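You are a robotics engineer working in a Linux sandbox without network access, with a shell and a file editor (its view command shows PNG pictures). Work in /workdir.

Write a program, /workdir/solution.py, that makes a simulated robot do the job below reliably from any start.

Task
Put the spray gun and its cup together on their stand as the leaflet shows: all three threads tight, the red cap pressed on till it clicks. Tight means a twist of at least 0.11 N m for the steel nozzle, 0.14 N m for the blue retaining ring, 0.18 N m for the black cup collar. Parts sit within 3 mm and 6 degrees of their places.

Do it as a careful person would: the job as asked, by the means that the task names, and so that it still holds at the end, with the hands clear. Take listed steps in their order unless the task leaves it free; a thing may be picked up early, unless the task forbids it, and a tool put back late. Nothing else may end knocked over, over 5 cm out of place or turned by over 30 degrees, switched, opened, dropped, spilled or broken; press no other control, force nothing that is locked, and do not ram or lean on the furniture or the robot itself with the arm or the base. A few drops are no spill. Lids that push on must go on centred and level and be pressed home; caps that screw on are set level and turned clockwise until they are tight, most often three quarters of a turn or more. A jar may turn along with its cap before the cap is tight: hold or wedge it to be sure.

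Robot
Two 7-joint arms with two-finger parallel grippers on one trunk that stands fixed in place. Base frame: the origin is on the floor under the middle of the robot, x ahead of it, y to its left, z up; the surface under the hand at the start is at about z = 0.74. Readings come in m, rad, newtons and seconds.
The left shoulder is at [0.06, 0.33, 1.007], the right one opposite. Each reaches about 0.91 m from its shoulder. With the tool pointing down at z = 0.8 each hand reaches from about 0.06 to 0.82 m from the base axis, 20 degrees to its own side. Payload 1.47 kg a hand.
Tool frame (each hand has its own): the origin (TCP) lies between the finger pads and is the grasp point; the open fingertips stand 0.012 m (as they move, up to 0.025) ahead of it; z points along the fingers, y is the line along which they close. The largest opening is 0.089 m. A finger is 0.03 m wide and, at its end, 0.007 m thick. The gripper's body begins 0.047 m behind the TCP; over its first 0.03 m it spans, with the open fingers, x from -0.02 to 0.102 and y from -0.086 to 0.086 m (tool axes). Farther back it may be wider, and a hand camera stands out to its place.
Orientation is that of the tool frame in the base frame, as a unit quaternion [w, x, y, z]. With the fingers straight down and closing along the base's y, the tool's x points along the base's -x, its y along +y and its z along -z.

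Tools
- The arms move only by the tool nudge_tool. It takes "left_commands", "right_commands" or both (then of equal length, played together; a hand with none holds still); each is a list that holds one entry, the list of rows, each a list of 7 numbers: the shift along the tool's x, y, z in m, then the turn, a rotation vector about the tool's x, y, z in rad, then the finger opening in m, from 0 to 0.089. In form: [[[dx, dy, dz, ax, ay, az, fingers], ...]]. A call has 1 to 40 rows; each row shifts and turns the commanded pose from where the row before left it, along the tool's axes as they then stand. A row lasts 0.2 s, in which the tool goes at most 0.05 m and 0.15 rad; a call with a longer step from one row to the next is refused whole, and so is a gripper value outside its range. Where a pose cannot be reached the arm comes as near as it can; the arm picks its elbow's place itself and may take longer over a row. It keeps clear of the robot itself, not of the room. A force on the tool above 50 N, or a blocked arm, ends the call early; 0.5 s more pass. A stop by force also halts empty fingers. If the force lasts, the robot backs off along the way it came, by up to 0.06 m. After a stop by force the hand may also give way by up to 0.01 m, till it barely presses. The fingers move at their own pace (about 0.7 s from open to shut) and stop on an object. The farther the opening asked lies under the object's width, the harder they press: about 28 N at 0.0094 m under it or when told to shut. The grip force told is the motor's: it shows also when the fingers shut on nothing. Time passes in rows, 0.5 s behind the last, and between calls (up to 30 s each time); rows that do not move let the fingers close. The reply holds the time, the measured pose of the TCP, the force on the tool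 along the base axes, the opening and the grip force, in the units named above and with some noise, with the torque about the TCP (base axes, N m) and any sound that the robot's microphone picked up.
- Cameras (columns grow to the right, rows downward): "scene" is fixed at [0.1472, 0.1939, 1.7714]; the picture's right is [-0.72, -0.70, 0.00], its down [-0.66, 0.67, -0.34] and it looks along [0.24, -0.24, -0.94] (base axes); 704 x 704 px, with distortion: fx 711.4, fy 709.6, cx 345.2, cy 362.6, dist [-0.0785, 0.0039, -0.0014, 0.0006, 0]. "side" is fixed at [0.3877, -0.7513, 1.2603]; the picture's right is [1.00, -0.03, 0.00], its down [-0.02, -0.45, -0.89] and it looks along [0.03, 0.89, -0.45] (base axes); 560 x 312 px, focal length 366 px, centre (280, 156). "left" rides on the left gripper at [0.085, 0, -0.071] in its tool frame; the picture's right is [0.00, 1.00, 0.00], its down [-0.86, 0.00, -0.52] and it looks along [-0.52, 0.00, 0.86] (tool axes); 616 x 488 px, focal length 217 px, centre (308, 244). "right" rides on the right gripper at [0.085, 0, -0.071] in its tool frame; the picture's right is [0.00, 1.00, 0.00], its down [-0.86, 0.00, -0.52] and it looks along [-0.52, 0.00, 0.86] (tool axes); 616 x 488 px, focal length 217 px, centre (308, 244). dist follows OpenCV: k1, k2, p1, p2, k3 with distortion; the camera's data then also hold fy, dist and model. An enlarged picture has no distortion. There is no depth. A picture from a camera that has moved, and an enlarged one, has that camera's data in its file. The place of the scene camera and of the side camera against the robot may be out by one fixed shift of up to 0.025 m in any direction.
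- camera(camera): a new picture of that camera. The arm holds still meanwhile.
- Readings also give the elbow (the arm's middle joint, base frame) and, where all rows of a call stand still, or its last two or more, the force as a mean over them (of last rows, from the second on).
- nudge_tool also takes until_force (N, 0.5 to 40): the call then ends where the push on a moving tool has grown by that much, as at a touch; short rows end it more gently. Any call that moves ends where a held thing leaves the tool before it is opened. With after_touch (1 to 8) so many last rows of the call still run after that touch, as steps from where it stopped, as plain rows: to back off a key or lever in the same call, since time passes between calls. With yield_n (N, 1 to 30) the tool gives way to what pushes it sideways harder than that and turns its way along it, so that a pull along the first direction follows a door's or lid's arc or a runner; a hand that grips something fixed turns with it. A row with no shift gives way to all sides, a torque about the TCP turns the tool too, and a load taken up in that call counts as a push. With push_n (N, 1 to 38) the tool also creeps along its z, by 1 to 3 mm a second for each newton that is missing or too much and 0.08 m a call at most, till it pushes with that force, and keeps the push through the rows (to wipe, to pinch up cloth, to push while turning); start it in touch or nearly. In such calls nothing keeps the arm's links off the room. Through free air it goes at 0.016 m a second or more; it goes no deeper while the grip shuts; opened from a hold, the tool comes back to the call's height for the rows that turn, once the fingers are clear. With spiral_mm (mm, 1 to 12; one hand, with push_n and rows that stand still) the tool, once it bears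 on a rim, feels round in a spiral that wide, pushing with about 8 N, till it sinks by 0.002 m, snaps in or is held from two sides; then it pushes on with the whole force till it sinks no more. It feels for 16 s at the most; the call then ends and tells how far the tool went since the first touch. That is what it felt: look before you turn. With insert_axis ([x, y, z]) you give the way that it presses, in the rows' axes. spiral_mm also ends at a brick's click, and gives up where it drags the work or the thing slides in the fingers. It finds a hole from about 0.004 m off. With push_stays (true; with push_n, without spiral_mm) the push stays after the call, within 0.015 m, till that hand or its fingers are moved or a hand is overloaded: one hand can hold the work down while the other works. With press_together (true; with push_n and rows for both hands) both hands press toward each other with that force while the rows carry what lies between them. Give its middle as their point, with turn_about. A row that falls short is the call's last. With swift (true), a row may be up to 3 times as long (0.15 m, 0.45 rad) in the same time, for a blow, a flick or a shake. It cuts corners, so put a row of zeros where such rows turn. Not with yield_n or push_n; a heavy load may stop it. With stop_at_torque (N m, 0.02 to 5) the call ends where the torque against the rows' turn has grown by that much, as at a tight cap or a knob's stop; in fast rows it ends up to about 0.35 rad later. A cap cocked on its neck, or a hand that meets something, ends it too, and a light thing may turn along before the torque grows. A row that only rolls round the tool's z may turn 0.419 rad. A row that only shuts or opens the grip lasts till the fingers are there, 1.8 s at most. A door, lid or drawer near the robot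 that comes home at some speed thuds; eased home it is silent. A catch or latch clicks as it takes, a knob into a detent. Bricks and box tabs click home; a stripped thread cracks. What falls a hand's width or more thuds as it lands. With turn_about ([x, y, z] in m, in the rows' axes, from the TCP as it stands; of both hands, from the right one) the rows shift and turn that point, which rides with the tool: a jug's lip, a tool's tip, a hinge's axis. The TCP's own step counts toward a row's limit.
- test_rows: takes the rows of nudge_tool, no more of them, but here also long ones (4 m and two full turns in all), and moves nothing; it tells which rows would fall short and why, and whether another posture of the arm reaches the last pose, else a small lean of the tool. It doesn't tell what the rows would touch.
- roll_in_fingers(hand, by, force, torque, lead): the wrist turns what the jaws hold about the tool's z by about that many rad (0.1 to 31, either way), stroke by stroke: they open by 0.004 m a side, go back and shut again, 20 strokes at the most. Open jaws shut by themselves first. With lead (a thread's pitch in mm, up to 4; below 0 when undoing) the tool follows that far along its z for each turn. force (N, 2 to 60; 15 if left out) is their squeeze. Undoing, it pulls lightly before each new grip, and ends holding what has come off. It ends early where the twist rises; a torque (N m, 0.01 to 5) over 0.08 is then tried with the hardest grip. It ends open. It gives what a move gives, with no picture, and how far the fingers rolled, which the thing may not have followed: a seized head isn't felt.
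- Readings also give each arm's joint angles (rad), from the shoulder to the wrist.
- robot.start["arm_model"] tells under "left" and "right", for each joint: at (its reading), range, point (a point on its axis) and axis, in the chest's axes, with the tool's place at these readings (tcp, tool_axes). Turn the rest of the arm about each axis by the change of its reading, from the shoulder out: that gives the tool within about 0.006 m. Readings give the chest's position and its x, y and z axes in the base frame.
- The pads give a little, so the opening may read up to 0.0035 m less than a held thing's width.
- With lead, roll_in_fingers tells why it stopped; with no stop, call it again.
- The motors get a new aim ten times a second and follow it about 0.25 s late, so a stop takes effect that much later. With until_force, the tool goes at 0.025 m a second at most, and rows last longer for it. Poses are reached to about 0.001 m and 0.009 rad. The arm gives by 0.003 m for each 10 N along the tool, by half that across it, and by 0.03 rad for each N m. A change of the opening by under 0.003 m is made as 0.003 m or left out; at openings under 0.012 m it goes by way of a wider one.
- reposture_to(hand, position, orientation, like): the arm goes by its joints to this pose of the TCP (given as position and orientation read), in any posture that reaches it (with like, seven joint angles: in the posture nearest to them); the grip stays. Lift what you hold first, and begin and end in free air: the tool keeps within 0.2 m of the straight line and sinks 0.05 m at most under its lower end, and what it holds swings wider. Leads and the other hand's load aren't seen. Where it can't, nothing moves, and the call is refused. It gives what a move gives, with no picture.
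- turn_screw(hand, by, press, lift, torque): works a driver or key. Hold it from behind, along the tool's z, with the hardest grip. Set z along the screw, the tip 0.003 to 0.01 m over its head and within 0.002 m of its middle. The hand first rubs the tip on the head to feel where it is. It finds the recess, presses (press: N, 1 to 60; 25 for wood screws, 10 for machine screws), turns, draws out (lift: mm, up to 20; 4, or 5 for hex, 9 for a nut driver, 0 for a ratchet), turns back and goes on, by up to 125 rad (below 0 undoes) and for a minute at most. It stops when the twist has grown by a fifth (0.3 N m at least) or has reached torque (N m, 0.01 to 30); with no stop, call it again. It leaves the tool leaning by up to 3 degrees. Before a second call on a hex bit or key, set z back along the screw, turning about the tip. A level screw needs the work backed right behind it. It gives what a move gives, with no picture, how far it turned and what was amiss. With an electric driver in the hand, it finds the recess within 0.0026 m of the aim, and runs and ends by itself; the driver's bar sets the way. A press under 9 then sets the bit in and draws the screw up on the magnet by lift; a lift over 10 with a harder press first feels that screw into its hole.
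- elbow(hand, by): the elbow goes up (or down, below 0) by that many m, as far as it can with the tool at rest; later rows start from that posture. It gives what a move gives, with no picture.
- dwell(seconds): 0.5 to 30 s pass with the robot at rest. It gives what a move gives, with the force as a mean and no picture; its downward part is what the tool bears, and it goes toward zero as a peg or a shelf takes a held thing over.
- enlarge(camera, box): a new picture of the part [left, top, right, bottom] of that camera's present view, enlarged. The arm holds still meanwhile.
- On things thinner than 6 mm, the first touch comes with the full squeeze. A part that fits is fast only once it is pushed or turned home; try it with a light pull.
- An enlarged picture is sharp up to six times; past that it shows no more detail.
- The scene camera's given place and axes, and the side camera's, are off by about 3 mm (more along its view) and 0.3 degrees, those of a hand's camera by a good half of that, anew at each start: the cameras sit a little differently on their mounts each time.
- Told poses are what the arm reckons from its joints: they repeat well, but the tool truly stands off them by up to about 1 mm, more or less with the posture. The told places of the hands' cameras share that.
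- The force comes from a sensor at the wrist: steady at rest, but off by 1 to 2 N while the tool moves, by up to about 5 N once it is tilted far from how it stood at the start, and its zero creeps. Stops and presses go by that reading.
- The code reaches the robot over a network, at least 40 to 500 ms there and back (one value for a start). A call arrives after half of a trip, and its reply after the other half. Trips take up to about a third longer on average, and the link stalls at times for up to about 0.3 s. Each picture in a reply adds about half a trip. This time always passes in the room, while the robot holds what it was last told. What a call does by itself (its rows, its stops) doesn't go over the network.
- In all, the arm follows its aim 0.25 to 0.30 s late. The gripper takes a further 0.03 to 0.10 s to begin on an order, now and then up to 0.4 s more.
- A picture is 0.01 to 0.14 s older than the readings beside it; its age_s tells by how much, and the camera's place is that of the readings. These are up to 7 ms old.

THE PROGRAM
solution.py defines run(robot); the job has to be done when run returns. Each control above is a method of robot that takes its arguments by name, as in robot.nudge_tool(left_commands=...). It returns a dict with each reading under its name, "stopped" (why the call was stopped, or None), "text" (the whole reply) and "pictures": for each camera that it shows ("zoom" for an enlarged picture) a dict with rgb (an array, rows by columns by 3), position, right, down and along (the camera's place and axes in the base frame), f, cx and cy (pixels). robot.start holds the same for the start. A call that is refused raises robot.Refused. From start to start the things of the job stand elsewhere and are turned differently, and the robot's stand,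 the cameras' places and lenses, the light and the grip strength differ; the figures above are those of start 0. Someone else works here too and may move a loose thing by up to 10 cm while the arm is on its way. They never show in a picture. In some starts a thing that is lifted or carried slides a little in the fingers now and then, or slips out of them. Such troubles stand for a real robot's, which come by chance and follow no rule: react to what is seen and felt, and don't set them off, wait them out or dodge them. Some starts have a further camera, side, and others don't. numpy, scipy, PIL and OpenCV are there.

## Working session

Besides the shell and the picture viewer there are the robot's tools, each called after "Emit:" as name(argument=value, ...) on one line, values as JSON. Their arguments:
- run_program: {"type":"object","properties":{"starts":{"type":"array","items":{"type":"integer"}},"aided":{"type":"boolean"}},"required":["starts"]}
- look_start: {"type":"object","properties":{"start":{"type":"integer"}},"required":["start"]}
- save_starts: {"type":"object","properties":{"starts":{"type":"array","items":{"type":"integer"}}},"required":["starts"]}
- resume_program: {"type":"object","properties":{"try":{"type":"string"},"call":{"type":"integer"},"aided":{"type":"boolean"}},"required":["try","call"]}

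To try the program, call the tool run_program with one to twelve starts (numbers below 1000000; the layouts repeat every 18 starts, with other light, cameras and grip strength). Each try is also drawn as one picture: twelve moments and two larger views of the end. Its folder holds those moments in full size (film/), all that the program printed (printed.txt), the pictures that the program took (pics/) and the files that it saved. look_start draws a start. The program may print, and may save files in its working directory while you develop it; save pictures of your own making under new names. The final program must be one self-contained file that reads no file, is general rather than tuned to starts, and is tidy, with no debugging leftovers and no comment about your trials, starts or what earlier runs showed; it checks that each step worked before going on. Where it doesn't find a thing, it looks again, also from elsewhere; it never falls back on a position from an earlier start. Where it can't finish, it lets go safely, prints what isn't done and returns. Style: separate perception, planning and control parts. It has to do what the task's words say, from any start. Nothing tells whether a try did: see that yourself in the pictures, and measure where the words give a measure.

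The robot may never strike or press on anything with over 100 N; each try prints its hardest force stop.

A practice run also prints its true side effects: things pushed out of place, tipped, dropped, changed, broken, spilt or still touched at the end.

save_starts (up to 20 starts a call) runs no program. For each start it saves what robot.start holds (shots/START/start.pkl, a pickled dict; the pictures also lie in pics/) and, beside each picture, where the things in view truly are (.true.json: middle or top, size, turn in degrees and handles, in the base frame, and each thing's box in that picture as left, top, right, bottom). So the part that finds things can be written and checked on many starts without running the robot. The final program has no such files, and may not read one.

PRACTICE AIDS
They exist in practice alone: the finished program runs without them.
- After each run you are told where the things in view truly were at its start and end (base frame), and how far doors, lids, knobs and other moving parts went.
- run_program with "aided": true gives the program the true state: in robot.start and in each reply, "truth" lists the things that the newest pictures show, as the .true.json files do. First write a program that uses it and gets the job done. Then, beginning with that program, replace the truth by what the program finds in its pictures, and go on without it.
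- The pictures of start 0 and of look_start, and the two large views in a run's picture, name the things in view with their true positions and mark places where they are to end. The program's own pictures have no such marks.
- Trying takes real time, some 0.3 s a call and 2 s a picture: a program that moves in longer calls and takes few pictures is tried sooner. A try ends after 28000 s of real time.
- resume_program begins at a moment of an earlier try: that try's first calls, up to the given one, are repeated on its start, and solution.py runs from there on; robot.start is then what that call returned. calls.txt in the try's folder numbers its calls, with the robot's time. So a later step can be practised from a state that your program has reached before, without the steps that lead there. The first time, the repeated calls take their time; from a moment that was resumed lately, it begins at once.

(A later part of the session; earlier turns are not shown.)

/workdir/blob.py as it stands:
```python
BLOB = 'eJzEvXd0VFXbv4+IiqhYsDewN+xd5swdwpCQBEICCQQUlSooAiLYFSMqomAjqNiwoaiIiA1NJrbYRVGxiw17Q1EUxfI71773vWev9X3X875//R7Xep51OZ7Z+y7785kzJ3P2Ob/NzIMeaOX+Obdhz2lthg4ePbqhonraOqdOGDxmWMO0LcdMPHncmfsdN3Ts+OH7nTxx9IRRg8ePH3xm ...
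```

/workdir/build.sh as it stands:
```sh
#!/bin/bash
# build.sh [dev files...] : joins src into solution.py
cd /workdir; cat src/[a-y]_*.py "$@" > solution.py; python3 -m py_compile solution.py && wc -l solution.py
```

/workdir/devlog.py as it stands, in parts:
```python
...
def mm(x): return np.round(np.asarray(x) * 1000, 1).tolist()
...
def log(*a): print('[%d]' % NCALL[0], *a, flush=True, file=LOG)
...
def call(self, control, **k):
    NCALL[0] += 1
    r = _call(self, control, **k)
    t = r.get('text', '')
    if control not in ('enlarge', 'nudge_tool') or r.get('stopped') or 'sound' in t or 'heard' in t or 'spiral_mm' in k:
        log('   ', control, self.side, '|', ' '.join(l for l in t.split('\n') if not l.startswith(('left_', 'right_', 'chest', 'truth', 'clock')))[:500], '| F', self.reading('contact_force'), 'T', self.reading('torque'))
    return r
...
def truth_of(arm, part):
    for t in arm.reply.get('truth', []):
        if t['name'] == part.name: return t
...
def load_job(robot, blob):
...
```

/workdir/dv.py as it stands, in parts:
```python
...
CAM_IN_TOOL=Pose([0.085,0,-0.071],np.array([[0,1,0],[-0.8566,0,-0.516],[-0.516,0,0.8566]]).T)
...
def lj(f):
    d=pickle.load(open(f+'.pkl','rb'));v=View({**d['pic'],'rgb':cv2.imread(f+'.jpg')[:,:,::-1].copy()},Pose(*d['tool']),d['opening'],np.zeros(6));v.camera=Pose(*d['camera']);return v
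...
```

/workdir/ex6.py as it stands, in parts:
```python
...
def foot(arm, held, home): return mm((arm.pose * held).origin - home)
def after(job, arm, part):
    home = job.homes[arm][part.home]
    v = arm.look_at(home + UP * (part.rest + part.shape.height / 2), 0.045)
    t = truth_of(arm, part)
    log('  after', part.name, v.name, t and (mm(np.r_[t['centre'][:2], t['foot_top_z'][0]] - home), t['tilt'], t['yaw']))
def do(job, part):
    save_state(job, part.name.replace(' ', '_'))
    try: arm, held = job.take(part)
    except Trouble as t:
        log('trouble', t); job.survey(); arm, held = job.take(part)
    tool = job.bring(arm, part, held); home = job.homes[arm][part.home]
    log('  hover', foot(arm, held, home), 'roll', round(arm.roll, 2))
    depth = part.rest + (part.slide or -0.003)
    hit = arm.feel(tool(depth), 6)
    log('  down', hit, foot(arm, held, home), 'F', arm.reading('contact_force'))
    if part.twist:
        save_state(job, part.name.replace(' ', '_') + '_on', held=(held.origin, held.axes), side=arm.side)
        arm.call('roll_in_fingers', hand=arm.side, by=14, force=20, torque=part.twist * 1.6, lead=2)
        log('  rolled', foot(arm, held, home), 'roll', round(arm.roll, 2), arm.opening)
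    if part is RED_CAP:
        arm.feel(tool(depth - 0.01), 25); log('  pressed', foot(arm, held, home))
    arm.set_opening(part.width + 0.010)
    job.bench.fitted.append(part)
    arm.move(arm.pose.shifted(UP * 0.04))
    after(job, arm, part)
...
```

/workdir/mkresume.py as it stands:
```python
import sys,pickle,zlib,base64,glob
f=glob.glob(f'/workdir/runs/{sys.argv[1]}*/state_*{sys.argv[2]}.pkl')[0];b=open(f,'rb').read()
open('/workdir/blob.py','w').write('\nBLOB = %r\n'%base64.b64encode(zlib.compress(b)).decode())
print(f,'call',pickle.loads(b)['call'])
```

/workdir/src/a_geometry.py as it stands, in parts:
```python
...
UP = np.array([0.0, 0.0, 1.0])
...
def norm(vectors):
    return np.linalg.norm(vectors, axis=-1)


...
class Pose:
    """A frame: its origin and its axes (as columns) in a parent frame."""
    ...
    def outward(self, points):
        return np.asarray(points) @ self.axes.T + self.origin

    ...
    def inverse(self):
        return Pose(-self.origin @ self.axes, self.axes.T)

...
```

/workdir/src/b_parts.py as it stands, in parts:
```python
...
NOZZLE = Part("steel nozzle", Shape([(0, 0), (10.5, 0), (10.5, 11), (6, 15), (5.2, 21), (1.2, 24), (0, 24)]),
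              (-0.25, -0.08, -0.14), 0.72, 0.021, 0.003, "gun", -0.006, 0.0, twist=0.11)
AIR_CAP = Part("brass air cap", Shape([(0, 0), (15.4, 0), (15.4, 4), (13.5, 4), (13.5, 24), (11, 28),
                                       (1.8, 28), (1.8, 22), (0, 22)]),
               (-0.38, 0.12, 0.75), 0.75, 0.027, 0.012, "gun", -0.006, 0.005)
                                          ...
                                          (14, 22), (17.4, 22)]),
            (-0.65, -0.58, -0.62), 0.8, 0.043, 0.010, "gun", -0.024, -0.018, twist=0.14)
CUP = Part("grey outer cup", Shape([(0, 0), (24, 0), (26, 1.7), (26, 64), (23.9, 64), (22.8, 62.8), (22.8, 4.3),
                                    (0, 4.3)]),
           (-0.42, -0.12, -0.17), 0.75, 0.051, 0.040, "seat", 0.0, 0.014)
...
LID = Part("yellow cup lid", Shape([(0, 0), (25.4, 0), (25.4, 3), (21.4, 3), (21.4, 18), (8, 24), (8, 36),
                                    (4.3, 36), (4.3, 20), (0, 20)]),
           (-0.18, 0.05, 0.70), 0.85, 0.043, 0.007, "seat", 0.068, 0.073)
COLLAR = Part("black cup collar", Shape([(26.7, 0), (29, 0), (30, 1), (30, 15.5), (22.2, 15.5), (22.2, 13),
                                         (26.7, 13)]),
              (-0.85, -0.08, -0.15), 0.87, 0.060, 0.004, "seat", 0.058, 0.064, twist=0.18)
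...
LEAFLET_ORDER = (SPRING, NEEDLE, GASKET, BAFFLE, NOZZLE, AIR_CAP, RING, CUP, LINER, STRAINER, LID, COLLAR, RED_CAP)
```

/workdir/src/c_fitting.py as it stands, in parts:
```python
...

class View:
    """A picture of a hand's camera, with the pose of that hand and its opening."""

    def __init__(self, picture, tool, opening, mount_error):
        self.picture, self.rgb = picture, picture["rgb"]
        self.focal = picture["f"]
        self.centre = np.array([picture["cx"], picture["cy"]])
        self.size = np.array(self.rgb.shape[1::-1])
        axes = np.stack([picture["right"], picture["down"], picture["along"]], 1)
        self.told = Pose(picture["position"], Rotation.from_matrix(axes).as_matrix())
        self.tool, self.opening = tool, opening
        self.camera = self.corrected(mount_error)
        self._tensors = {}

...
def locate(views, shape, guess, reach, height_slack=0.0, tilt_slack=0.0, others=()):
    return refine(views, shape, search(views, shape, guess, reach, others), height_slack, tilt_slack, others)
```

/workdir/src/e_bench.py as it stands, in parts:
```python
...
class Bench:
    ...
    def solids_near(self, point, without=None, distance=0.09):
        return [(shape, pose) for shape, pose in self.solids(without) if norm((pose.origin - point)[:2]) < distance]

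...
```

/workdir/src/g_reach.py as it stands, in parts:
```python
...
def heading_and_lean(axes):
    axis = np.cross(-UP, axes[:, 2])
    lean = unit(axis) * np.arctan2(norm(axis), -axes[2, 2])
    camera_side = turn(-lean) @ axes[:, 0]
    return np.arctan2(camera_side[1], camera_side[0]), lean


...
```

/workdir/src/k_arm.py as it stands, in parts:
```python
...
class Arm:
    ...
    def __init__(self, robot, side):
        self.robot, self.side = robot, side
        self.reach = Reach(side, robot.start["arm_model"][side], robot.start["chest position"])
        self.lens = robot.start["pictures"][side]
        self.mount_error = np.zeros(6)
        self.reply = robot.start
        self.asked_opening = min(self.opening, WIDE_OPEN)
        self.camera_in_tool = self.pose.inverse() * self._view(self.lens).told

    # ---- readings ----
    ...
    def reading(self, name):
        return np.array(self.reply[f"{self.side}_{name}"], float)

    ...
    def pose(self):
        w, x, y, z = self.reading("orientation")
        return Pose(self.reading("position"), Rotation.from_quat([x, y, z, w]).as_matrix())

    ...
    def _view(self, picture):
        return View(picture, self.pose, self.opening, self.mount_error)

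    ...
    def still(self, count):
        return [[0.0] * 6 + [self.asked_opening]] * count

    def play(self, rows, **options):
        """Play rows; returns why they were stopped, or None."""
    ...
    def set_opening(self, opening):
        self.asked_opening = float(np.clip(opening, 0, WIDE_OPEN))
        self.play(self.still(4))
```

View /workdir/pics/a.png

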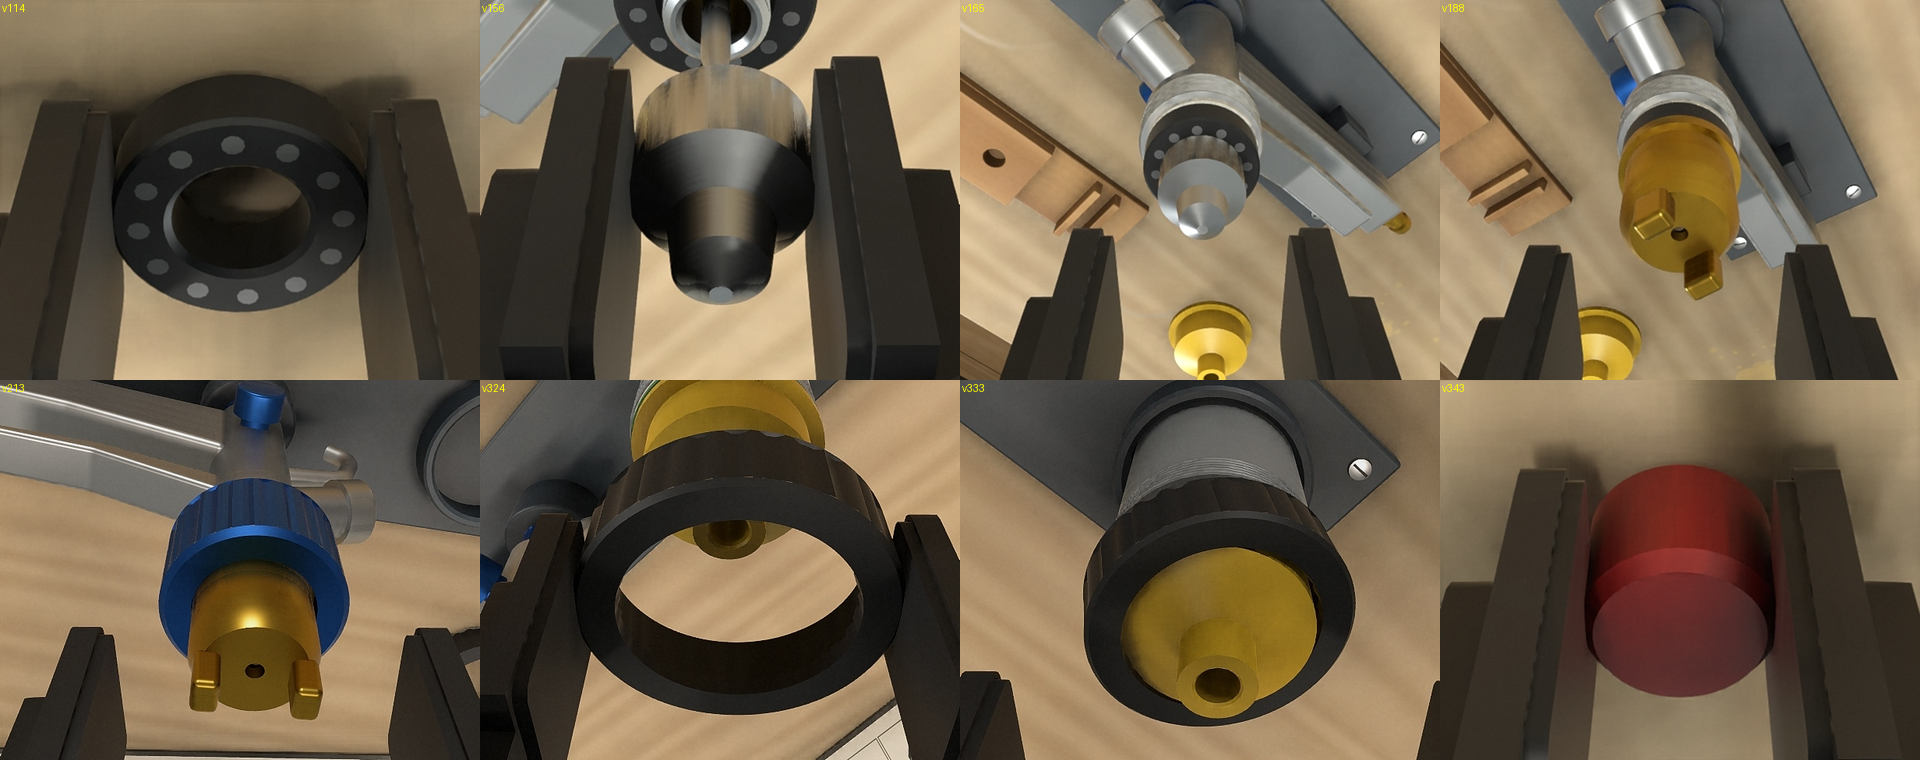

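```bash
cd /workdir && python3 - <<'E'
from dv import *
F=sorted(glob.glob('runs/011_start2/v*.pkl'))[:26]+sorted(glob.glob('runs/012_start2/v*.pkl'))[::3]
rows=[]
for f in F:
    v=lj(f[:-4]);c=v.tool.inverse()*v.told
    R=v.told.axes@CAM_IN_TOOL.axes.T
    d=v.told.origin-(v.tool.origin+R@CAM_IN_TOOL.origin)
    rows.append((int(d[2]<-0.0004),f[-8:-4],v.tool.origin.round(3),round(np.degrees(heading_and_lean(v.tool.axes)[0])),d*1000))
last=None
for r in sorted(rows,key=lambda r:r[:2]):
    if last is None or norm(r[2]-last[2])>0 or r[3]!=last[3]: print(*r)
    last=r
E
sed -n 1,40p runs/011_start2/pics/000_left.json | head -c 600; python3 -c "
import pickle;s=pickle.load(open('/workdir/shots/2/start.pkl','rb'));print(s['text'][:1500]);print(s.keys())"
```

```text
0 v003 [0.49 0.22 1.15] -180 [0.36 0.84 0.29]
0 v013 [0.52 0.06 0.94] -177 [0.58 1.2  0.48]
0 v016 [0.52 0.06 0.95] -79 [0.32 0.86 0.72]
0 v019 [0.52 0.06 0.94] 18 [0.6  0.69 0.55]
0 v022 [0.52 0.06 0.95] 115 [0.52 0.97 0.43]
0 v039 [0.33 0.12 0.97] 54 [0.48 1.06 0.38]
0 v041 [0.33 0.12 0.8 ] 54 [0.24 0.42 0.57]
0 v083 [ 0.4  -0.03  0.95] -177 [-0.04  1.13  0.28]
0 v095 [0.52 0.01 0.93] -166 [0.27 1.04 0.22]
0 v133 [0.49 0.22 1.15] -180 [0.25 0.75 0.38]
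0 v191 [0.65 0.07 0.96] -129 [0.4  1.06 0.25]
0 v204 [0.52 0.01 0.95] -88 [0.13 0.81 0.23]
0 v217 [0.63 0.31 0.84] -133 [0.26 0.88 0.54]
0 v236 [0.52 0.11 0.85] -130 [0.5  1.05 0.47]
0 v248 [0.39 0.16 0.81] -133 [0.17 1.17 0.33]
0 v261 [0.43 0.29 0.97] -111 [0.41 0.86 0.47]
0 v274 [0.52 0.11 0.86] -130 [0.17 1.22 0.47]
0 v320 [0.65 0.16 0.77] -134 [0.42 0.8  0.32]
1 v007 [ 0.49 -0.14  1.15] -180 [ 0.78  0.63 -1.22]
1 v026 [0.52 0.06 0.94] -174 [ 0.65  0.65 -0.91]
1 v029 [0.52 0.06 0.94] 89 [ 0.98  0.68 -0.88]
1 v032 [0.52 0.06 0.94] -9 [ 0.75  0.68 -0.98]
1 v035 [0.52 0.06 0.95] -105 [ 0.63  0.66 -0.75]
1 v107 [ 0.61 -0.12  0.79] -31 [ 0.4   0.59 -1.1 ]
1 v125 [0.52 0.01 0.95] -16 [ 0.76  0.63 -0.98]
1 v139 [ 0.49 -0.14  1.15] 180 [ 0.76  0.93 -1.08]
1 v145 [ 0.41 -0.2   0.81] 113 [ 0.82  0.64 -1.16]
1 v165 [0.52 0.01 0.94] 45 [ 0.5   0.89 -0.92]
1 v177 [ 0.39 -0.26  0.78] 25 [ 0.67  0.35 -0.92]
1 v288 [ 0.38 -0.14  0.82] 57 [ 0.41  0.58 -1.01]
1 v307 [0.52 0.11 0.88] 70 [ 0.61  0.52 -0.98]
1 v336 [ 0.57 -0.2   0.96] 79 [ 0.59  0.39 -1.12]
{"position": [0.2789, 0.148, 1.1884], "right": [-0.003, 1.0, 0.0005], "down": [0.8555, 0.0023, 0.5179], "along": [0.5179, 0.002, -0.8555], "f": 217.0, "cx": 308.0, "cy": 244.0, "age_s": 0.078}clock: 0.0
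left_position: [0.3636, 0.1474, 1.1172]
left_orientation: [0.001, -0.001, 1.0, 0.0]
left_contact_force: [0.0, 0.0, 0.0]
left_torque: [0.0, 0.0, 0.0]
left_gripper_width: 0.0887
left_finger_force: 0.0
left_joint angles: [1.059, -0.445, -0.386, 2.002, -0.164, 1.555, -2.429]
left_elbow: [0.0369, 0.411, 1.292]
right_position: [0.3442, -0.1867, 1.1032]
right_orientation: [0.0, -0.001, 1.0, 0.0]
right_contact_force: [0.0, 0.0, 0.0]
right_torque: [0.0, 0.0, 0.0]
right_gripper_width: 0.0887
right_finger_force: 0.2
right_joint angles: [1.098, -0.607, -0.433, 2.133, -0.241, 1.571, -2.407]
right_elbow: [0.0209, -0.4539, 1.2749]
chest position: [-0.0, 0.0001, 1.0069]
chest axes: [[1.0, 0.0004, 0.0], [-0.0004, 1.0, 0.0], [0.0, 0.0, 1.0]]
dict_keys(['stopped', 'text', 'clock', 'left_position', 'left_orientation', 'left_contact_force', 'left_torque', 'left_gripper_width', 'left_finger_force', 'left_joint angles', 'left_elbow', 'right_position', 'right_orientation', 'right_contact_force', 'right_torque', 'right_gripper_width', 'right_finger_force', 'right_joint angles', 'right_elbow', 'chest position', 'chest axes', 'pictures', 'arm_model'])
```

```bash
cd /workdir
cat > ex7.py <<'E'
def run(robot):
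    job, more = load_job(robot, BLOB)
    arm = [a for a in job.arms if a.side == more['side']][0]; held = Pose(*more['held']); part = LEAFLET_ORDER[len(job.bench.fitted)]
    home = job.homes[arm][part.home]
    def st(tag):
        log(tag, 'roll %.2f' % arm.roll, mm((arm.pose * held).origin - home), 'F', arm.reading('contact_force'), 'Tz %.3f' % arm.reading('torque')[2], 'w %.4f g %.1f' % (arm.opening, arm.reading('finger_force')))
    def tr():
        arm.call('camera', camera=arm.side); t = [t for t in arm.reply['truth'] if t['name'] == part.name][0]; log('   truth', t['foot_top_z'], t['yaw'], t['tilt'])
    st('start'); tr()
    total = 0
    for stroke in range(9):
        arm.set_opening(part.width - 0.006)
        for i in range(3):
            stop = arm.play([[0, 0, 0, 0, 0, 0.2, arm.asked_opening]] * 4 + arm.still(3), push_n=3, stop_at_torque=0.12)
            total += 0.8; st('turn %.1f' % total)
            if stop: break
        tr()
        if stop:
            for i in range(14):
                arm.play([[0, 0, 0, 0, 0, 0.03, arm.asked_opening]] + arm.still(3)); st('  more')
                if abs(arm.reading('torque')[2]) > 0.3: break
            tr(); break
        arm.set_opening(part.width + 0.008)
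        arm.play([[0, 0, 0, 0, 0, -0.4, arm.asked_opening]] * 6 + arm.still(1))
E
python3 - <<'E'
p='/workdir/devlog.py';s=open(p).read()
s=s.replace("if control not in ('enlarge', 'nudge_tool') or","if control not in ('enlarge', 'nudge_tool', 'camera') or 'short' in t or").replace("('left_', 'right_', 'chest', 'truth', 'clock')","('left_', 'right_', 'chest', 'truth', 'clock', 'left joints allow', 'right joints allow')")
open(p,'w').write(s)
E
python3 mkresume.py 012 nozzle_on; ./build.sh devlog.py blob.py ex7.py
```

```text
/workdir/runs/012_start2/state_steel_nozzle_on.pkl call 161
1217 solution.py
```

Emit:
resume_program(try="012_start2", call=161, aided=true)

```text
start 2: the program ran to its end; ended at 365 s after 64 calls; force stops 0; side effects: sg baffle is still touched; picture: runs/013_start2/film.png
truly, at the start (base frame, m): needle spring middle [0.325, 0.122, 0.752], turned 162.0 degrees; paint needle middle [0.401, 0.026, 0.775], turned -87.0 degrees; white gasket middle [0.403, -0.028, 0.757], turned -87.0 degrees; black baffle ring middle [0.612, -0.118, 0.744], turned 122.0 degrees; brass air cap middle [0.388, -0.263, 0.758], turned -123.0 degrees; grey outer cup middle [0.627, 0.311, 0.772], turned -177.0 degrees; white cup liner middle [0.385, 0.156, 0.769], turned -160.0 degrees; green strainer middle [0.431, 0.287, 0.751], turned -159.0 degrees; yellow cup lid middle [0.381, -0.143, 0.758], turned -170.0 degrees; steel nozzle middle [0.455, -0.139, 0.752], turned 128.0 degrees; blue retaining ring middle [0.649, 0.066, 0.753], turned -148.0 degrees; black cup collar middle [0.645, 0.154, 0.748], turned -12.0 degrees; red spout cap middle [0.572, -0.207, 0.748], turned -100.0 degrees; parts block middle [0.401, 0.021, 0.748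], turned -87.0 degrees
truly, at the end (base frame, m): paint needle middle [0.52, 0.005, 0.867], turned -84.0 degrees; white gasket middle [0.52, 0.005, 0.867], turned 77.0 degrees; black baffle ring middle [0.52, 0.005, 0.873], turned -73.0 degrees; brass air cap middle [0.388, -0.263, 0.758], turned -123.0 degrees; grey outer cup middle [0.627, 0.311, 0.772], turned -177.0 degrees; white cup liner middle [0.385, 0.156, 0.769], turned -160.0 degrees; green strainer middle [0.431, 0.287, 0.751], turned -159.0 degrees; yellow cup lid middle [0.381, -0.143, 0.758], turned -170.0 degrees; steel nozzle middle [0.455, -0.139, 0.752], turned 128.0 degrees; blue retaining ring middle [0.649, 0.066, 0.753], turned -148.0 degrees; black cup collar middle [0.645, 0.154, 0.748], turned -12.0 degrees; red spout cap middle [0.572, -0.207, 0.748], turned -100.0 degrees; parts block middle [0.401, 0.021, 0.748], turned -87.0 degrees; spray gun leaflet middle [0.82, 0.073, 0.873], turned -82.0 degrees; white mailer right front ear middle [0.358, 0.533, 0.741], turned to -0.0 degrees (shut 90.0, open 0.0); white mailer right inner wall middle [0.437, 0.469, 0.741], turned to 0.0 degrees (shut 90.0, open 0.0)
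truly, parts that move: white mailer right front ear turns from 90 (shut) to 0 (open) degrees: -0 at the start, -0 to -0 on the way, -0 at the end; white mailer right inner wall turns from 90 (shut) to 0 (open) degrees: 0 at the start, 0 to 0 on the way, 0 at the end; white mailer right wall top turns from 90 (shut) to 0 (open) degrees: 0 at the start, 0 to 0 on the way, 0 at the end; white mailer right outer wall turns from 90 (shut) to 0 (open) degrees: -0 at the start, -0 to -0 on the way, -0 at the end
```

```bash
cd /workdir && cut -c1-400 $(ls -d runs/* | tail -1)/log.txt
```

```text
[161] start roll 1.54 [-0.0, -0.2, -3.4] F [-0.4 -0.4  0.3] Tz 0.010 w 0.0151 g 0.1
[162]    truth [0.74, 0.764] 128.0 0
[164] turn 0.8 roll 2.34 [0.2, -0.0, -4.0] F [-0.8  0.   1.5] Tz 0.000 w 0.0151 g 0.3
[165] turn 1.6 roll 3.14 [1.1, 0.1, -7.2] F [-0.4  0.9  1.5] Tz 0.000 w 0.0151 g 0.1
[166] turn 2.4 roll 3.95 [1.0, -0.7, -8.2] F [ 0.4 -0.6  3. ] Tz -0.010 w 0.0151 g 0.6
[167]    truth [0.74, 0.764] 128.0 0
[171] turn 3.2 roll 2.34 [0.2, -0.0, -7.9] F [-2.5 -2.   2.9] Tz 0.020 w 0.0156 g 0.5
[172] turn 4.0 roll 3.15 [0.8, 0.0, -8.4] F [0.3 0.6 2.7] Tz 0.000 w 0.0151 g 0.6
[173] turn 4.8 roll 3.95 [1.3, -0.8, -8.5] F [ 0.1 -0.4  3.5] Tz -0.010 w 0.0156 g 0.6
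[174]    truth [0.74, 0.764] 128.0 0
[178] turn 5.6 roll 2.34 [-0.3, -0.3, -8.1] F [-3.  -1.7  4.3] Tz 0.020 w 0.0151 g 1.7
[179] turn 6.4 roll 3.14 [0.5, 0.1, -8.3] F [-1.  -1.1  4.6] Tz -0.010 w 0.0148 g 0.6
[180] turn 7.2 roll 3.95 [1.4, -1.2, -8.3] F [1.2 0.1 3.1] Tz -0.010 w 0.0148 g 1.0
[181]    truth [0.74, 0.764] 128.0 0
[185] turn 8.0 roll 2.34 [-0.1, 0.5, -8.3] F [-1.7 -1.7  2.9] Tz 0.010 w 0.0151 g 1.1
[186] turn 8.8 roll 3.15 [0.5, 0.1, -8.4] F [-0.4 -0.4  3.1] Tz 0.000 w 0.0148 g 0.0
[187] turn 9.6 roll 3.95 [1.5, -1.1, -8.3] F [0.8 0.1 3. ] Tz 0.000 w 0.0151 g 0.6
[188]    truth [0.74, 0.764] 128.0 0
[192] turn 10.4 roll 2.34 [0.3, 0.5, -8.2] F [-2.2 -2.   3.3] Tz 0.020 w 0.0156 g 0.7
[193] turn 11.2 roll 3.15 [0.7, -0.0, -8.4] F [-0.6 -0.6  4.5] Tz -0.010 w 0.0151 g 0.0
[194] turn 12.0 roll 3.95 [1.2, -0.9, -8.5] F [-0.6  0.1  3.2] Tz -0.010 w 0.0156 g 0.5
[195]    truth [0.74, 0.764] 128.0 0
[199] turn 12.8 roll 2.34 [-0.0, -0.2, -8.5] F [-2.5 -1.   3.1] Tz 0.000 w 0.0151 g 0.9
[200] turn 13.6 roll 3.15 [1.1, 0.0, -8.5] F [-1.7 -0.2  2.9] Tz 0.000 w 0.0151 g 0.3
[201] turn 14.4 roll 3.95 [1.6, -0.9, -8.3] F [ 1.3 -0.3  3.1] Tz 0.010 w 0.0148 g 0.0
[202]    truth [0.74, 0.764] 128.0 0
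[206] turn 15.2 roll 2.34 [-0.4, -0.0, -8.2] F [-1.2 -1.1  3.1] Tz 0.020 w 0.0151 g 0.7
[207] turn 16.0 roll 3.15 [0.9, 0.1, -8.4] F [0.4 1.4 2.3] Tz -0.030 w 0.0151 g 0.6
[208] turn 16.8 roll 3.95 [1.0, -1.1, -8.5] F [-0.1  0.3  3.5] Tz 0.010 w 0.0148 g 0.1
[209]    truth [0.74, 0.764] 128.0 0
[213] turn 17.6 roll 2.34 [0.0, -0.3, -8.1] F [-2.2 -0.7  0.9] Tz 0.000 w 0.0156 g 1.2
[214] turn 18.4 roll 3.14 [0.6, -0.0, -8.2] F [-1.1 -0.4  2.4] Tz 0.000 w 0.0151 g 0.4
[215] turn 19.2 roll 3.95 [1.8, -0.8, -8.8] F [ 1.2 -0.2  3.9] Tz -0.010 w 0.0151 g 0.0
[216]    truth [0.74, 0.764] 128.0 0
[220] turn 20.0 roll 2.34 [0.1, -0.6, -8.3] F [-2.3 -2.2  3.6] Tz 0.020 w 0.0160 g 1.4
[221] turn 20.8 roll 3.15 [0.7, -0.2, -8.5] F [-1.1 -0.4  4.5] Tz 0.010 w 0.0156 g 0.8
[222] turn 21.6 roll 3.95 [1.2, -0.9, -8.6] F [ 0.4 -0.1  3. ] Tz 0.020 w 0.0156 g 0.1
[223]    truth [0.74, 0.764] 128.0 0
```

```bash
cd /workdir
python3 - <<'E'
p='/workdir/src/k_arm.py';s=open(p).read()
s=s.replace('''        self.camera_in_tool = self.pose.inverse() * self._view(self.lens).told
''','''        self.camera_in_tool = self.pose.inverse() * Pose(self.lens["position"], camera_axes(self.lens))
''')
s=s.replace('''        return View(picture, self.pose, self.opening, self.mount_error)''','''        """The camera's place is reckoned from the tool's, so that both share the arm's error."""
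        placed = {**picture, "position": self.pose.outward(self.camera_in_tool.origin)}
        return View(placed, self.pose, self.opening, self.mount_error)''')
open(p,'w').write(s)
p='/workdir/src/c_fitting.py';s=open(p).read()
s=s.replace('''        axes = np.stack([picture["right"], picture["down"], picture["along"]], 1)
        self.told = Pose(picture["position"], Rotation.from_matrix(axes).as_matrix())
''','''        self.told = Pose(picture["position"], camera_axes(picture))
''').replace('''class View:''','''def camera_axes(picture):
    return Rotation.from_matrix(np.stack([picture["right"], picture["down"], picture["along"]], 1)).as_matrix()


class View:''')
open(p,'w').write(s)
p='/workdir/ex6.py';s=open(p).read()
s=s.replace('''        arm.call('roll_in_fingers', hand=arm.side, by=14, force=20, torque=part.twist * 1.6, lead=2)
''','''        screw(job, arm, part, held, home)
''')
s=s.replace('''def do(job, part):''','''def screw(job, arm, part, held, home):
    def st(tag):
        log(tag, 'roll %.2f' % arm.roll, mm((arm.pose * held).origin - home), 'F', arm.reading('contact_force'), 'Tz %.3f' % arm.reading('torque')[2], 'w %.4f g %.1f' % (arm.opening, arm.reading('finger_force')))
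    def tr():
        arm.call('camera', camera=arm.side); log('   truth', [(t['name'].split()[-1], t['foot_top_z'][0], t['yaw'], t['tilt']) for t in arm.reply['truth'] if t['name'] in (part.name, CUP.name, AIR_CAP.name, LID.name)])
    st('start'); tr(); total = 0
    if abs((arm.pose * held).origin[2] - home[2] - part.entry) > 0.003: log('not on'); return
    for stroke in range(14):
        arm.set_opening(part.width - 0.006); r0 = arm.roll
        stop = arm.play([[0, 0, 0, 0, 0, 0.2, arm.asked_opening]] * 8 + arm.still(3), push_n=3, stop_at_torque=0.08)
        total += arm.roll - r0; st('turn %.1f' % total)
        if stop or stroke % 4 == 3: tr()
        if stop:
            for i in range(14):
                arm.play([[0, 0, 0, 0, 0, 0.03, arm.asked_opening]] + arm.still(3)); st('  more')
                if abs(arm.reading('torque')[2]) > 2 * part.twist: break
            tr(); break
        arm.set_opening(part.width + 0.008)
        arm.play([[0, 0, 0, 0, 0, -0.4, arm.asked_opening]] * 4 + arm.still(1))
def do(job, part):''')
s=s.replace('''    t = truth_of(arm, part)
''','''    t = truth_of(arm, part)
    f = locate([v], part.shape, Pose(home + UP * part.rest), 0.002, others=job.bench.solids_near(home, part))
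    log('  seen', mm(f.pose.origin - home), round(f.support, 2))
''')
s=s.replace("    log('  down', hit,","    if part is COLLAR and foot(arm, held, home)[2] > 67: arm.play(arm.still(3), push_n=8, spiral_mm=3)\n    log('  down', hit,")
open(p,'w').write(s)
p='/workdir/src/b_parts.py';s=open(p).read()
s=s.replace('"gun", -0.006, 0.0, twist=0.11','"gun", -0.006, -0.0015, twist=0.11').replace('-0.024, -0.018, twist','-0.024, -0.0195, twist')
open(p,'w').write(s)
E
./build.sh devlog.py ex6.py
```

```text
1257 solution.py
```

Emit:
run_program(starts=[8], aided=true)

```text
start 8: the program crashed; ended at 719 s after 427 calls; force stops 0; side effects: sg stopper is still touched; picture: runs/014_start8/film.png
truly, at the start (base frame, m): needle spring middle [0.465, 0.235, 0.752], turned 95.0 degrees; paint needle middle [0.407, 0.056, 0.775], turned -95.0 degrees; white gasket middle [0.402, 0.001, 0.757], turned -95.0 degrees; black baffle ring middle [0.353, -0.125, 0.744], turned 48.0 degrees; brass air cap middle [0.379, -0.191, 0.758], turned -32.0 degrees; grey outer cup middle [0.616, 0.116, 0.772], turned -15.0 degrees; white cup liner middle [0.617, 0.326, 0.769], turned 150.0 degrees; green strainer middle [0.385, 0.364, 0.751], turned 44.0 degrees; yellow cup lid middle [0.317, -0.014, 0.758], turned 165.0 degrees; steel nozzle middle [0.445, -0.096, 0.752], turned -111.0 degrees; blue retaining ring middle [0.618, 0.001, 0.753], turned -145.0 degrees; black cup collar middle [0.383, 0.216, 0.748], turned 163.0 degrees; red spout cap middle [0.462, 0.0, 0.748], turned -105.0 degrees; parts block middle [0.406, 0.051, 0.748], turned -95.0 degrees
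truly, at the end (base frame, m): needle spring middle [0.52, 0.055, 0.826], turned 78.0 degrees; paint needle middle [0.52, 0.055, 0.867], turned -95.0 degrees; white gasket middle [0.52, 0.056, 0.867], turned -101.0 degrees; black baffle ring middle [0.52, 0.056, 0.873], turned 79.0 degrees; brass air cap middle [0.521, 0.055, 0.898], turned -90.0 degrees; grey outer cup middle [0.52, 0.16, 0.78], turned 132.0 degrees; white cup liner middle [0.52, 0.16, 0.785], turned -87.0 degrees; green strainer middle [0.521, 0.16, 0.819], turned 165.0 degrees; yellow cup lid middle [0.52, 0.16, 0.834], turned -54.0 degrees; steel nozzle middle [0.52, 0.055, 0.893], turned -143.0 degrees; blue retaining ring middle [0.521, 0.057, 0.904], turned -136.0 degrees; black cup collar middle [0.52, 0.16, 0.814], turned 23.0 degrees; red spout cap middle [0.495, 0.087, 0.94], turned -101.0 degrees; parts block middle [0.406, 0.051, 0.748], turned -95.0 degrees; spray gun leaflet middle [0.786, 0.004, 0.873], turned -97.0 degrees; white mailer right inner wall middle [0.437, 0.519, 0.741], turned to 0.0 degrees (shut 90.0, open 0.0)
truly, parts that move: white mailer right inner wall turns from 90 (shut) to 0 (open) degrees: 0 at the start, 0 to 0 on the way, 0 at the end; white mailer right front ear turns from 90 (shut) to 0 (open) degrees: -0 at the start, -0 to -0 on the way, -0 at the end; white mailer right wall top turns from 90 (shut) to 0 (open) degrees: 0 at the start, 0 to 0 on the way, 0 at the end; white mailer right lid wing turns from 90 (shut) to 0 (open) degrees: 0 at the start, 0 to 0 on the way, 0 at the end; white mailer right outer wall turns from 90 (shut) to 0 (open) degrees: -0 at the start, -0 to -0 on the way, -0 at the end
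Traceback (most recent call last):
  File "solution.py", line 1256, in run
    for part in LEAFLET_ORDER[len(job.bench.fitted):]: do(job, part)
                                                       ~~^^^^^^^^^^^
  File "solution.py", line 1235, in do
    tool = job.bring(arm, part, held); home = job.homes[arm][part.home]
  File "solution.py", line 1134, in bring
    self.cross(arm, tool(top + 0.010), held.origin[2])
    ~~~~~~~~~~^^^^^^^^^^^^^^^^^^^^^^^^^^^^^^^^^^^^^^^^
  File "solution.py", line 1053, in cross
    arm.move(*way, goal)
    ~~~~~~~~^^^^^^^^^^^^
  File "solution.py", line 1005, in move
    raise Trouble(f"the {self.side} arm fell short by {norm(miss.origin):.3f} m")
<run_path>.Trouble: the right arm fell short by 0.103 m
```

```bash
cd /workdir && cat > lg.sh <<'E'
#!/bin/bash
d=$(ls -d /workdir/runs/$1* | tail -1); cut -c1-${2:-330} $d/log.txt | sed -e 's/the force on the tool changed by as much as was asked; the commanded pose now lies on the row.s line, as far along as the tool got/touch/' -e 's/nudge_tool //'
E
chmod +x lg.sh; ./lg.sh "" | grep -v "state \|measure\|hover\|touch"
```

```text
[23] calibrate ([-1.4, -0.0, 0.9, 4.8, -1.3, 6.9], [[519.9, 55.4, 884.0], [520.6, 159.6, 748.0]])
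[36] calibrate ([-2.8, 0.3, -0.8, 0.9, -1.1, -0.3], [[520.5, 54.9, 884.0], [520.4, 159.8, 748.0]])
[36] plan needle spring [466.5, 234.8, 740.0] left roll 0.9 lean 0 aside 0 room 17
[49]   in hand needle spring w 0.0091 grip 20.9 expected [-0.6, 0.0, 39.2] seen [-0.3, 0.0, 39.2] 0.78
[52]   in hand needle spring w 0.0091 grip 21.0 expected [-0.6, 0.0, 39.2] seen [-0.1, -0.2, 39.2] 0.72
[57]   down False [-0.1, 0.2, -12.1] F [ 0.   0.1 -0.3]
[60]   seen [-0.4, 2.4, -70.0] 0.35
[60]   after needle spring v060 ([0.1, -0.4, -70.0], 0, 78.0)
[60] plan paint needle [406.7, 55.5, 746.0] left roll 0.9 lean 0 aside 0 room 11
[72]   in hand paint needle w 0.0091 grip 20.6 expected [-0.0, 0.0, 46.3] seen [0.6, 0.0, 46.3] 0.53
[75]   in hand paint needle w 0.0091 grip 20.4 expected [-0.0, 0.0, 46.3] seen [0.7, -0.3, 46.3] 0.7
[80]   down False [-0.1, 0.1, -19.5] F [ 1.4 -2.4  0.4]
[83]   seen [-0.1, -0.1, -46.0] 0.65
[83]   after paint needle v083 ([0.1, -0.4, -46.0], 0, -95.0)
[83] plan white gasket [402.0, 1.2, 756.0] right roll 0.9 lean 0 aside 0 room 6
[97]   in hand white gasket w 0.0299 grip 16.4 expected [-0.8, 0.0, 22.1] seen [-0.7, -0.0, 22.1] 0.87
[100]   in hand white gasket w 0.0299 grip 16.8 expected [-0.8, 0.0, 22.1] seen [-0.9, -0.1, 22.1] 0.84
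[105]   down False [-0.2, -0.1, -15.4] F [-0.5 -0.6  2.8]
[108]   seen [-0.3, 0.0, -18.0] 0.73
[108]   after white gasket v108 ([-0.5, 0.1, -18.0], 0, -99.0)
[108] plan black baffle ring [352.5, -124.4, 740.0] right roll 0.9 lean 0 aside 0 room 21
[120]   in hand black baffle ring w 0.0299 grip 16.4 expected [-0.0, 0.0, 27.5] seen [-0.3, -0.1, 27.5] 0.8
[123]   in hand black baffle ring w 0.0299 grip 17.0 expected [-0.0, 0.0, 27.5] seen [0.0, -0.1, 27.5] 0.82
[128]   down True [0.3, 0.0, -15.5] F [0.2 0.3 0.5]
[131]   seen [0.3, -0.1, -15.0] 0.84
[131]   after black baffle ring v131 ([0.5, 0.1, -15.0], 0, 54.0)
[131] plan steel nozzle [444.5, -95.9, 740.0] right roll 0.4 lean 0 aside 0 room 19
[143]   in hand steel nozzle w 0.0213 grip 16.7 expected [0.1, 0.0, 27.7] seen [1.2, -0.1, 27.7] 0.86
[146]   in hand steel nozzle w 0.0213 grip 16.4 expected [0.1, 0.0, 27.7] seen [1.3, -0.1, 27.7] 0.82
[151]   down True [0.4, 0.4, -1.3] F [-0.2  0.5  0.6]
[151] start roll 0.40 [0.4, 0.4, -1.3] F [-0.2  0.5  0.6] Tz -0.010 w 0.0213 g 16.3
[152]    truth [('cap', 0.74, -32.0, 0), ('cup', 0.74, -15.0, 0), ('lid', 0.74, 165.0, 0), ('nozzle', 0.882, -104.0, 0)]
[154] turn 1.6 roll 2.00 [-0.3, -0.3, -2.0] F [-0.8 -2.3  2.2] Tz 0.000 w 0.0213 g 16.3
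[158] turn 3.2 roll 2.00 [-0.3, -0.4, -4.5] F [-2.8 -3.4  2.8] Tz -0.010 w 0.0213 g 16.7
[162] turn 4.8 roll 2.00 [-0.2, -0.6, -6.4] F [-0.5 -2.1  3.1] Tz -0.010 w 0.0213 g 16.1
[166] turn 6.4 roll 2.00 [-0.4, -0.5, -8.9] F [-0.6 -2.8  2. ] Tz 0.020 w 0.0208 g 16.9
[167]    truth [('cap', 0.74, -32.0, 0), ('cup', 0.74, -15.0, 0), ('lid', 0.74, 165.0, 0), ('nozzle', 0.881, -113.0, 0)]
[171] turn 6.5 roll 0.50 [0.3, 0.3, -8.5] F [0.3 0.8 0.2] Tz -0.010 w 0.0208 g 16.4
[172]    truth [('cap', 0.74, -32.0, 0), ('cup', 0.74, -15.0, 0), ('lid', 0.74, 165.0, 0), ('nozzle', 0.881, -118.0, 0)]
[173]   more roll 0.53 [0.3, 0.3, -8.5] F [-0.2  0.1 -0.2] Tz 0.010 w 0.0208 g 16.0
[174]   more roll 0.56 [0.3, 0.2, -8.5] F [-0.4  0.3 -0.2] Tz 0.010 w 0.0208 g 16.6
[175]   more roll 0.59 [0.3, 0.2, -8.5] F [-0.2  0.4 -0.2] Tz 0.010 w 0.0208 g 15.5
[176]   more roll 0.62 [0.3, 0.2, -8.5] F [-0.3  0.1 -0.3] Tz 0.010 w 0.0208 g 16.4
[177]   more roll 0.65 [0.3, 0.2, -8.5] F [-0.4  0.2 -0.2] Tz 0.030 w 0.0208 g 16.3
[178]   more roll 0.68 [0.3, 0.2, -8.5] F [-0.3  0.1 -0.1] Tz 0.020 w 0.0208 g 16.0
[179]   more roll 0.71 [0.4, 0.1, -8.5] F [-0.1  0.   0. ] Tz 0.050 w 0.0208 g 16.1
[180]   more roll 0.74 [0.4, 0.1, -8.5] F [-0.1  0.3 -0.1] Tz 0.060 w 0.0208 g 16.4
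[181]   more roll 0.77 [0.4, 0.1, -8.6] F [ 0.   0.4 -0.3] Tz 0.060 w 0.0208 g 15.7
[182]   more roll 0.80 [0.4, 0.1, -8.6] F [-0.1  0.6 -0.2] Tz 0.060 w 0.0208 g 16.3
[183]   more roll 0.83 [0.4, -0.0, -8.6] F [-0.2  0.4 -0.3] Tz 0.050 w 0.0208 g 15.9
[184]   more roll 0.86 [0.4, -0.0, -8.6] F [-0.3  0.2 -0.2] Tz 0.070 w 0.0208 g 16.1
[185]   more roll 0.88 [0.4, 0.0, -8.6] F [-0.2  0.1 -0.2] Tz 0.050 w 0.0208 g 16.6
[186]   more roll 0.92 [0.3, 0.0, -8.5] F [-0.1  0.3 -0.3] Tz 0.030 w 0.0208 g 16.1
[187]    truth [('cap', 0.74, -32.0, 0), ('cup', 0.74, -15.0, 0), ('lid', 0.74, 165.0, 0), ('nozzle', 0.881, -142.0, 0)]
[187]   rolled [0.3, 0.0, -8.5] roll 0.92 0.0208
[190]   seen [1.3, -0.2, -6.0] 0.7
[190]   after steel nozzle v190 ([-0.5, 0.1, -3.0], 0, -142.0)
[190] plan brass air cap [378.4, -189.7, 740.0] right roll 0.9 lean 0 aside 0 room 99
[202]   in hand brass air cap w 0.0268 grip 16.9 expected [-0.1, 0.0, 36.2] seen [-0.2, -0.1, 36.2] 0.74
[205]   in hand brass air cap w 0.0268 grip 16.8 expected [-0.1, 0.0, 36.2] seen [-0.1, 0.1, 36.2] 0.78
[210]   down True [0.4, 0.2, 0.3] F [-0.3  0.5 -0.6]
[213]   seen [-0.1, -0.2, -6.0] 0.56
[213]   after brass air cap v213 ([0.5, 0.1, -5.0], 2, -91.0)
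[213] plan blue retaining ring [618.1, 0.1, 740.0] right roll 2.9 lean 0 aside 0 room 22
[223]   in hand blue retaining ring w 0.0424 grip 16.7 expected [0.2, 0.0, 33.6] seen [-0.0, -0.1, 33.6] 0.9
[226]   in hand blue retaining ring w 0.0424 grip 16.8 expected [0.2, 0.0, 33.6] seen [-0.3, 0.1, 33.6] 0.86
[231]   down True [0.4, 1.0, 8.3] F [-0.2  1.3  0.6]
[231] start roll 2.91 [0.4, 1.0, 8.3] F [-0.2  1.3  0.6] Tz -0.010 w 0.0424 g 15.5
[232]    truth [('cap', 0.878, -90.0, 4), ('cup', 0.74, -15.0, 0), ('lid', 0.74, 165.0, 0), ('ring', 0.891, -137.0, 5)]
[232] not on
[232]   rolled [0.4, 1.0, 8.3] roll 2.91 0.0424
[235]   seen [-0.3, -1.4, -24.0] 0.31
[235]   after blue retaining ring v235 ([0.5, 2.1, 2.0], 11, -136.0)
[235] plan grey outer cup [616.0, 115.1, 740.0] left roll 1.5 lean 0 aside 0 room 24
[248]   in hand grey outer cup w 0.0515 grip 17.2 expected [-0.1, 0.0, 62.7] seen [1.2, -0.3, 62.7] 0.44
[251]   in hand grey outer cup w 0.0515 grip 16.6 expected [-0.1, 0.0, 62.7] seen [1.3, -0.4, 62.7] 0.44
[256]   down True [-0.5, -0.0, 0.2] F [-0.4 -0.5  1.1]
[259]   seen [0.6, 1.3, 0.0] 0.54
[259]   after grey outer cup v259 ([-0.6, 0.4, 0.0], 0, -14.0)
[259] plan white cup liner [618.1, 325.4, 740.0] left roll 1.5 lean 0 aside 0 room 99
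[271]   in hand white cup liner w 0.0473 grip 10.4 expected [0.3, 0.0, 72.7] seen [1.5, -1.4, 72.7] 0.44
[274]   in hand white cup liner w 0.0473 grip 11.2 expected [0.3, 0.0, 72.7] seen [1.2, -1.4, 72.7] 0.45
[279]   down False [0.1, 0.1, 14.8] F [-0.5 -0.3  0.4]
[282]   seen [0.4, 0.8, 8.0] 0.62
[282]   after white cup liner v282 ([0.4, 0.4, 8.0], 0, 127.0)
[282] plan green strainer [386.5, 363.5, 740.0] left roll 1.5 lean 0 aside 0 room 99
[294]   in hand green strainer w 0.012 grip 16.5 expected [0.4, 0.0, 39.3] seen [0.4, -0.0, 39.3] 0.83
[297]   in hand green strainer w 0.012 grip 16.7 expected [0.4, 0.0, 39.3] seen [0.7, -0.0, 39.3] 0.74
[302]   down False [0.2, 0.4, 59.7] F [-1.6  0.3  4.8]
[305]   seen [-0.0, 0.3, 60.0] 0.79
[305]   after green strainer v305 ([0.4, 0.4, 60.0], 0, 19.0)
[305] plan yellow cup lid [317.5, -13.0, 740.0] right roll 2.9 lean 0 aside 0 room 22
[318]   in hand yellow cup lid w 0.0411 grip 11.2 expected [0.5, 0.0, 30.4] seen [0.9, -0.2, 30.4] 0.68
[321]   in hand yellow cup lid w 0.0411 grip 11.6 expected [0.5, 0.0, 30.4] seen [0.6, -0.2, 30.4] 0.63
[323]   down False [1.0, 0.5, 68.0] F [-1.  -0.6  4.1]
[326]   seen [1.0, 0.4, 68.0] 0.81
[326]   after yellow cup lid v326 ([0.6, 0.2, 68.0], 0, 160.0)
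[326] plan black cup collar [385.1, 216.3, 740.0] left roll 1.5 lean 0 aside 0 room 35
[339]   in hand black cup collar w 0.0601 grip 16.9 expected [0.1, 0.0, 25.5] seen [0.3, 0.1, 25.5] 0.52
[342]   in hand black cup collar w 0.0601 grip 16.5 expected [0.1, 0.0, 25.5] seen [-0.1, -0.2, 25.5] 0.53
[347]   down True [0.3, -0.3, 62.2] F [-0.4  0.   1.2]
[347] start roll 0.40 [0.3, -0.3, 62.2] F [-0.4  0.   1.2] Tz 0.000 w 0.0601 g 16.7
[348]    truth [('cap', 0.878, -90.0, 4), ('cup', 0.748, -14.0, 0), ('lid', 0.816, 160.0, 0), ('collar', 0.81, -133.0, 1)]
[350] turn 1.6 roll 2.01 [-0.1, -0.2, 61.9] F [-0.6  0.5  3.2] Tz 0.020 w 0.0601 g 16.8
[354] turn 3.2 roll 2.00 [-0.2, 0.3, 61.3] F [0.1 0.3 3.2] Tz 0.010 w 0.0601 g 16.7
[358] turn 4.8 roll 2.00 [-0.1, -0.1, 59.9] F [-0.5  0.2  3. ] Tz 0.010 w 0.0601 g 16.1
[362] turn 6.4 roll 2.00 [-0.0, 0.3, 58.9] F [-0.1  0.2  3.2] Tz 0.010 w 0.0595 g 16.3
[363]    truth [('cap', 0.878, -90.0, 4), ('cup', 0.748, -81.0, 0), ('lid', 0.816, 92.0, 0), ('collar', 0.809, -140.0, 0)]
[367] turn 8.0 roll 2.00 [-0.4, 0.0, 58.0] F [-0.7 -0.2  2.9] Tz -0.010 w 0.0595 g 16.8
[371] turn 9.6 roll 2.00 [-0.1, 0.2, 56.9] F [-0.4 -0.1  2.9] Tz -0.010 w 0.0593 g 16.5
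[375] turn 11.2 roll 2.00 [0.1, 0.2, 56.3] F [-2.1  0.7  4.6] Tz 0.010 w 0.0588 g 16.9
[379] turn 12.8 roll 2.00 [-0.1, 0.2, 54.2] F [-1.   0.2  3. ] Tz 0.000 w 0.0588 g 16.6
[380]    truth [('cap', 0.878, -90.0, 4), ('cup', 0.748, -143.0, 0), ('lid', 0.816, 30.0, 0), ('collar', 0.807, -147.0, 0)]
[384] turn 14.4 roll 2.01 [-0.2, 0.5, 53.1] F [-1.9  0.9  3.2] Tz 0.030 w 0.0593 g 17.1
[388] turn 16.0 roll 2.00 [-0.2, -0.2, 51.8] F [-0.9  0.   2.9] Tz 0.000 w 0.0593 g 16.5
[392] turn 17.6 roll 2.00 [-0.0, 0.6, 50.6] F [-0.8  0.1  2.8] Tz 0.000 w 0.0595 g 16.3
[396] turn 19.2 roll 2.00 [-0.0, 0.1, 49.8] F [-1.3  0.7  2.7] Tz 0.010 w 0.0595 g 16.5
[397]    truth [('cap', 0.878, -90.0, 4), ('cup', 0.748, -174.0, 0), ('lid', 0.816, 0.0, 0), ('collar', 0.806, -153.0, 0)]
[401] turn 20.8 roll 2.00 [0.1, 0.4, 47.9] F [-1.3  0.7  2.9] Tz 0.030 w 0.0601 g 16.9
[405] turn 22.4 roll 2.00 [-0.1, 0.1, 47.2] F [-0.9  0.3  4.7] Tz 0.010 w 0.0601 g 17.0
[407]   rolled [-0.3, -0.0, 46.1] roll 0.4 0.0681
[410]   seen [0.0, -0.3, 58.0] 0.62
[410]   after black cup collar v410 ([-0.6, 0.4, 58.0], 0, 23.0)
[410] plan red spout cap [462.1, -0.2, 740.0] right roll 0.6 lean 0 aside -5 room 4
[423]   in hand red spout cap w 0.0221 grip 16.4 expected [-4.6, 0.0, 30.4] seen [-4.1, -0.1, 30.4] 0.93
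[425]     right | right hand out of reach, approached as far as the arm can: row 3 (row 3: joint 1 at its end (1 is at the shoulder); short by 0.009 m and 0.0 rad) | F [-0.3  0.3 -0.7] T [-0.04 -0.05 -0.01]
[426]     right | right hand out of reach, approached as far as the arm can: row 1 (row 1: joint 1 at its end (1 is at the shoulder); short by 0.034 m and 0.017 rad) | F [ 0.1  0.2 -0.5] T [-0.03  0.   -0.01]
[427]     right | right hand out of reach, approached as far as the arm can: row 1 (row 1: joint 1 at its end (1 is at the shoulder); short by 0.033 m and 0.017 rad) | F [ 0.2  0.1 -0.4] T [-0.02  0.01 -0.01]
```

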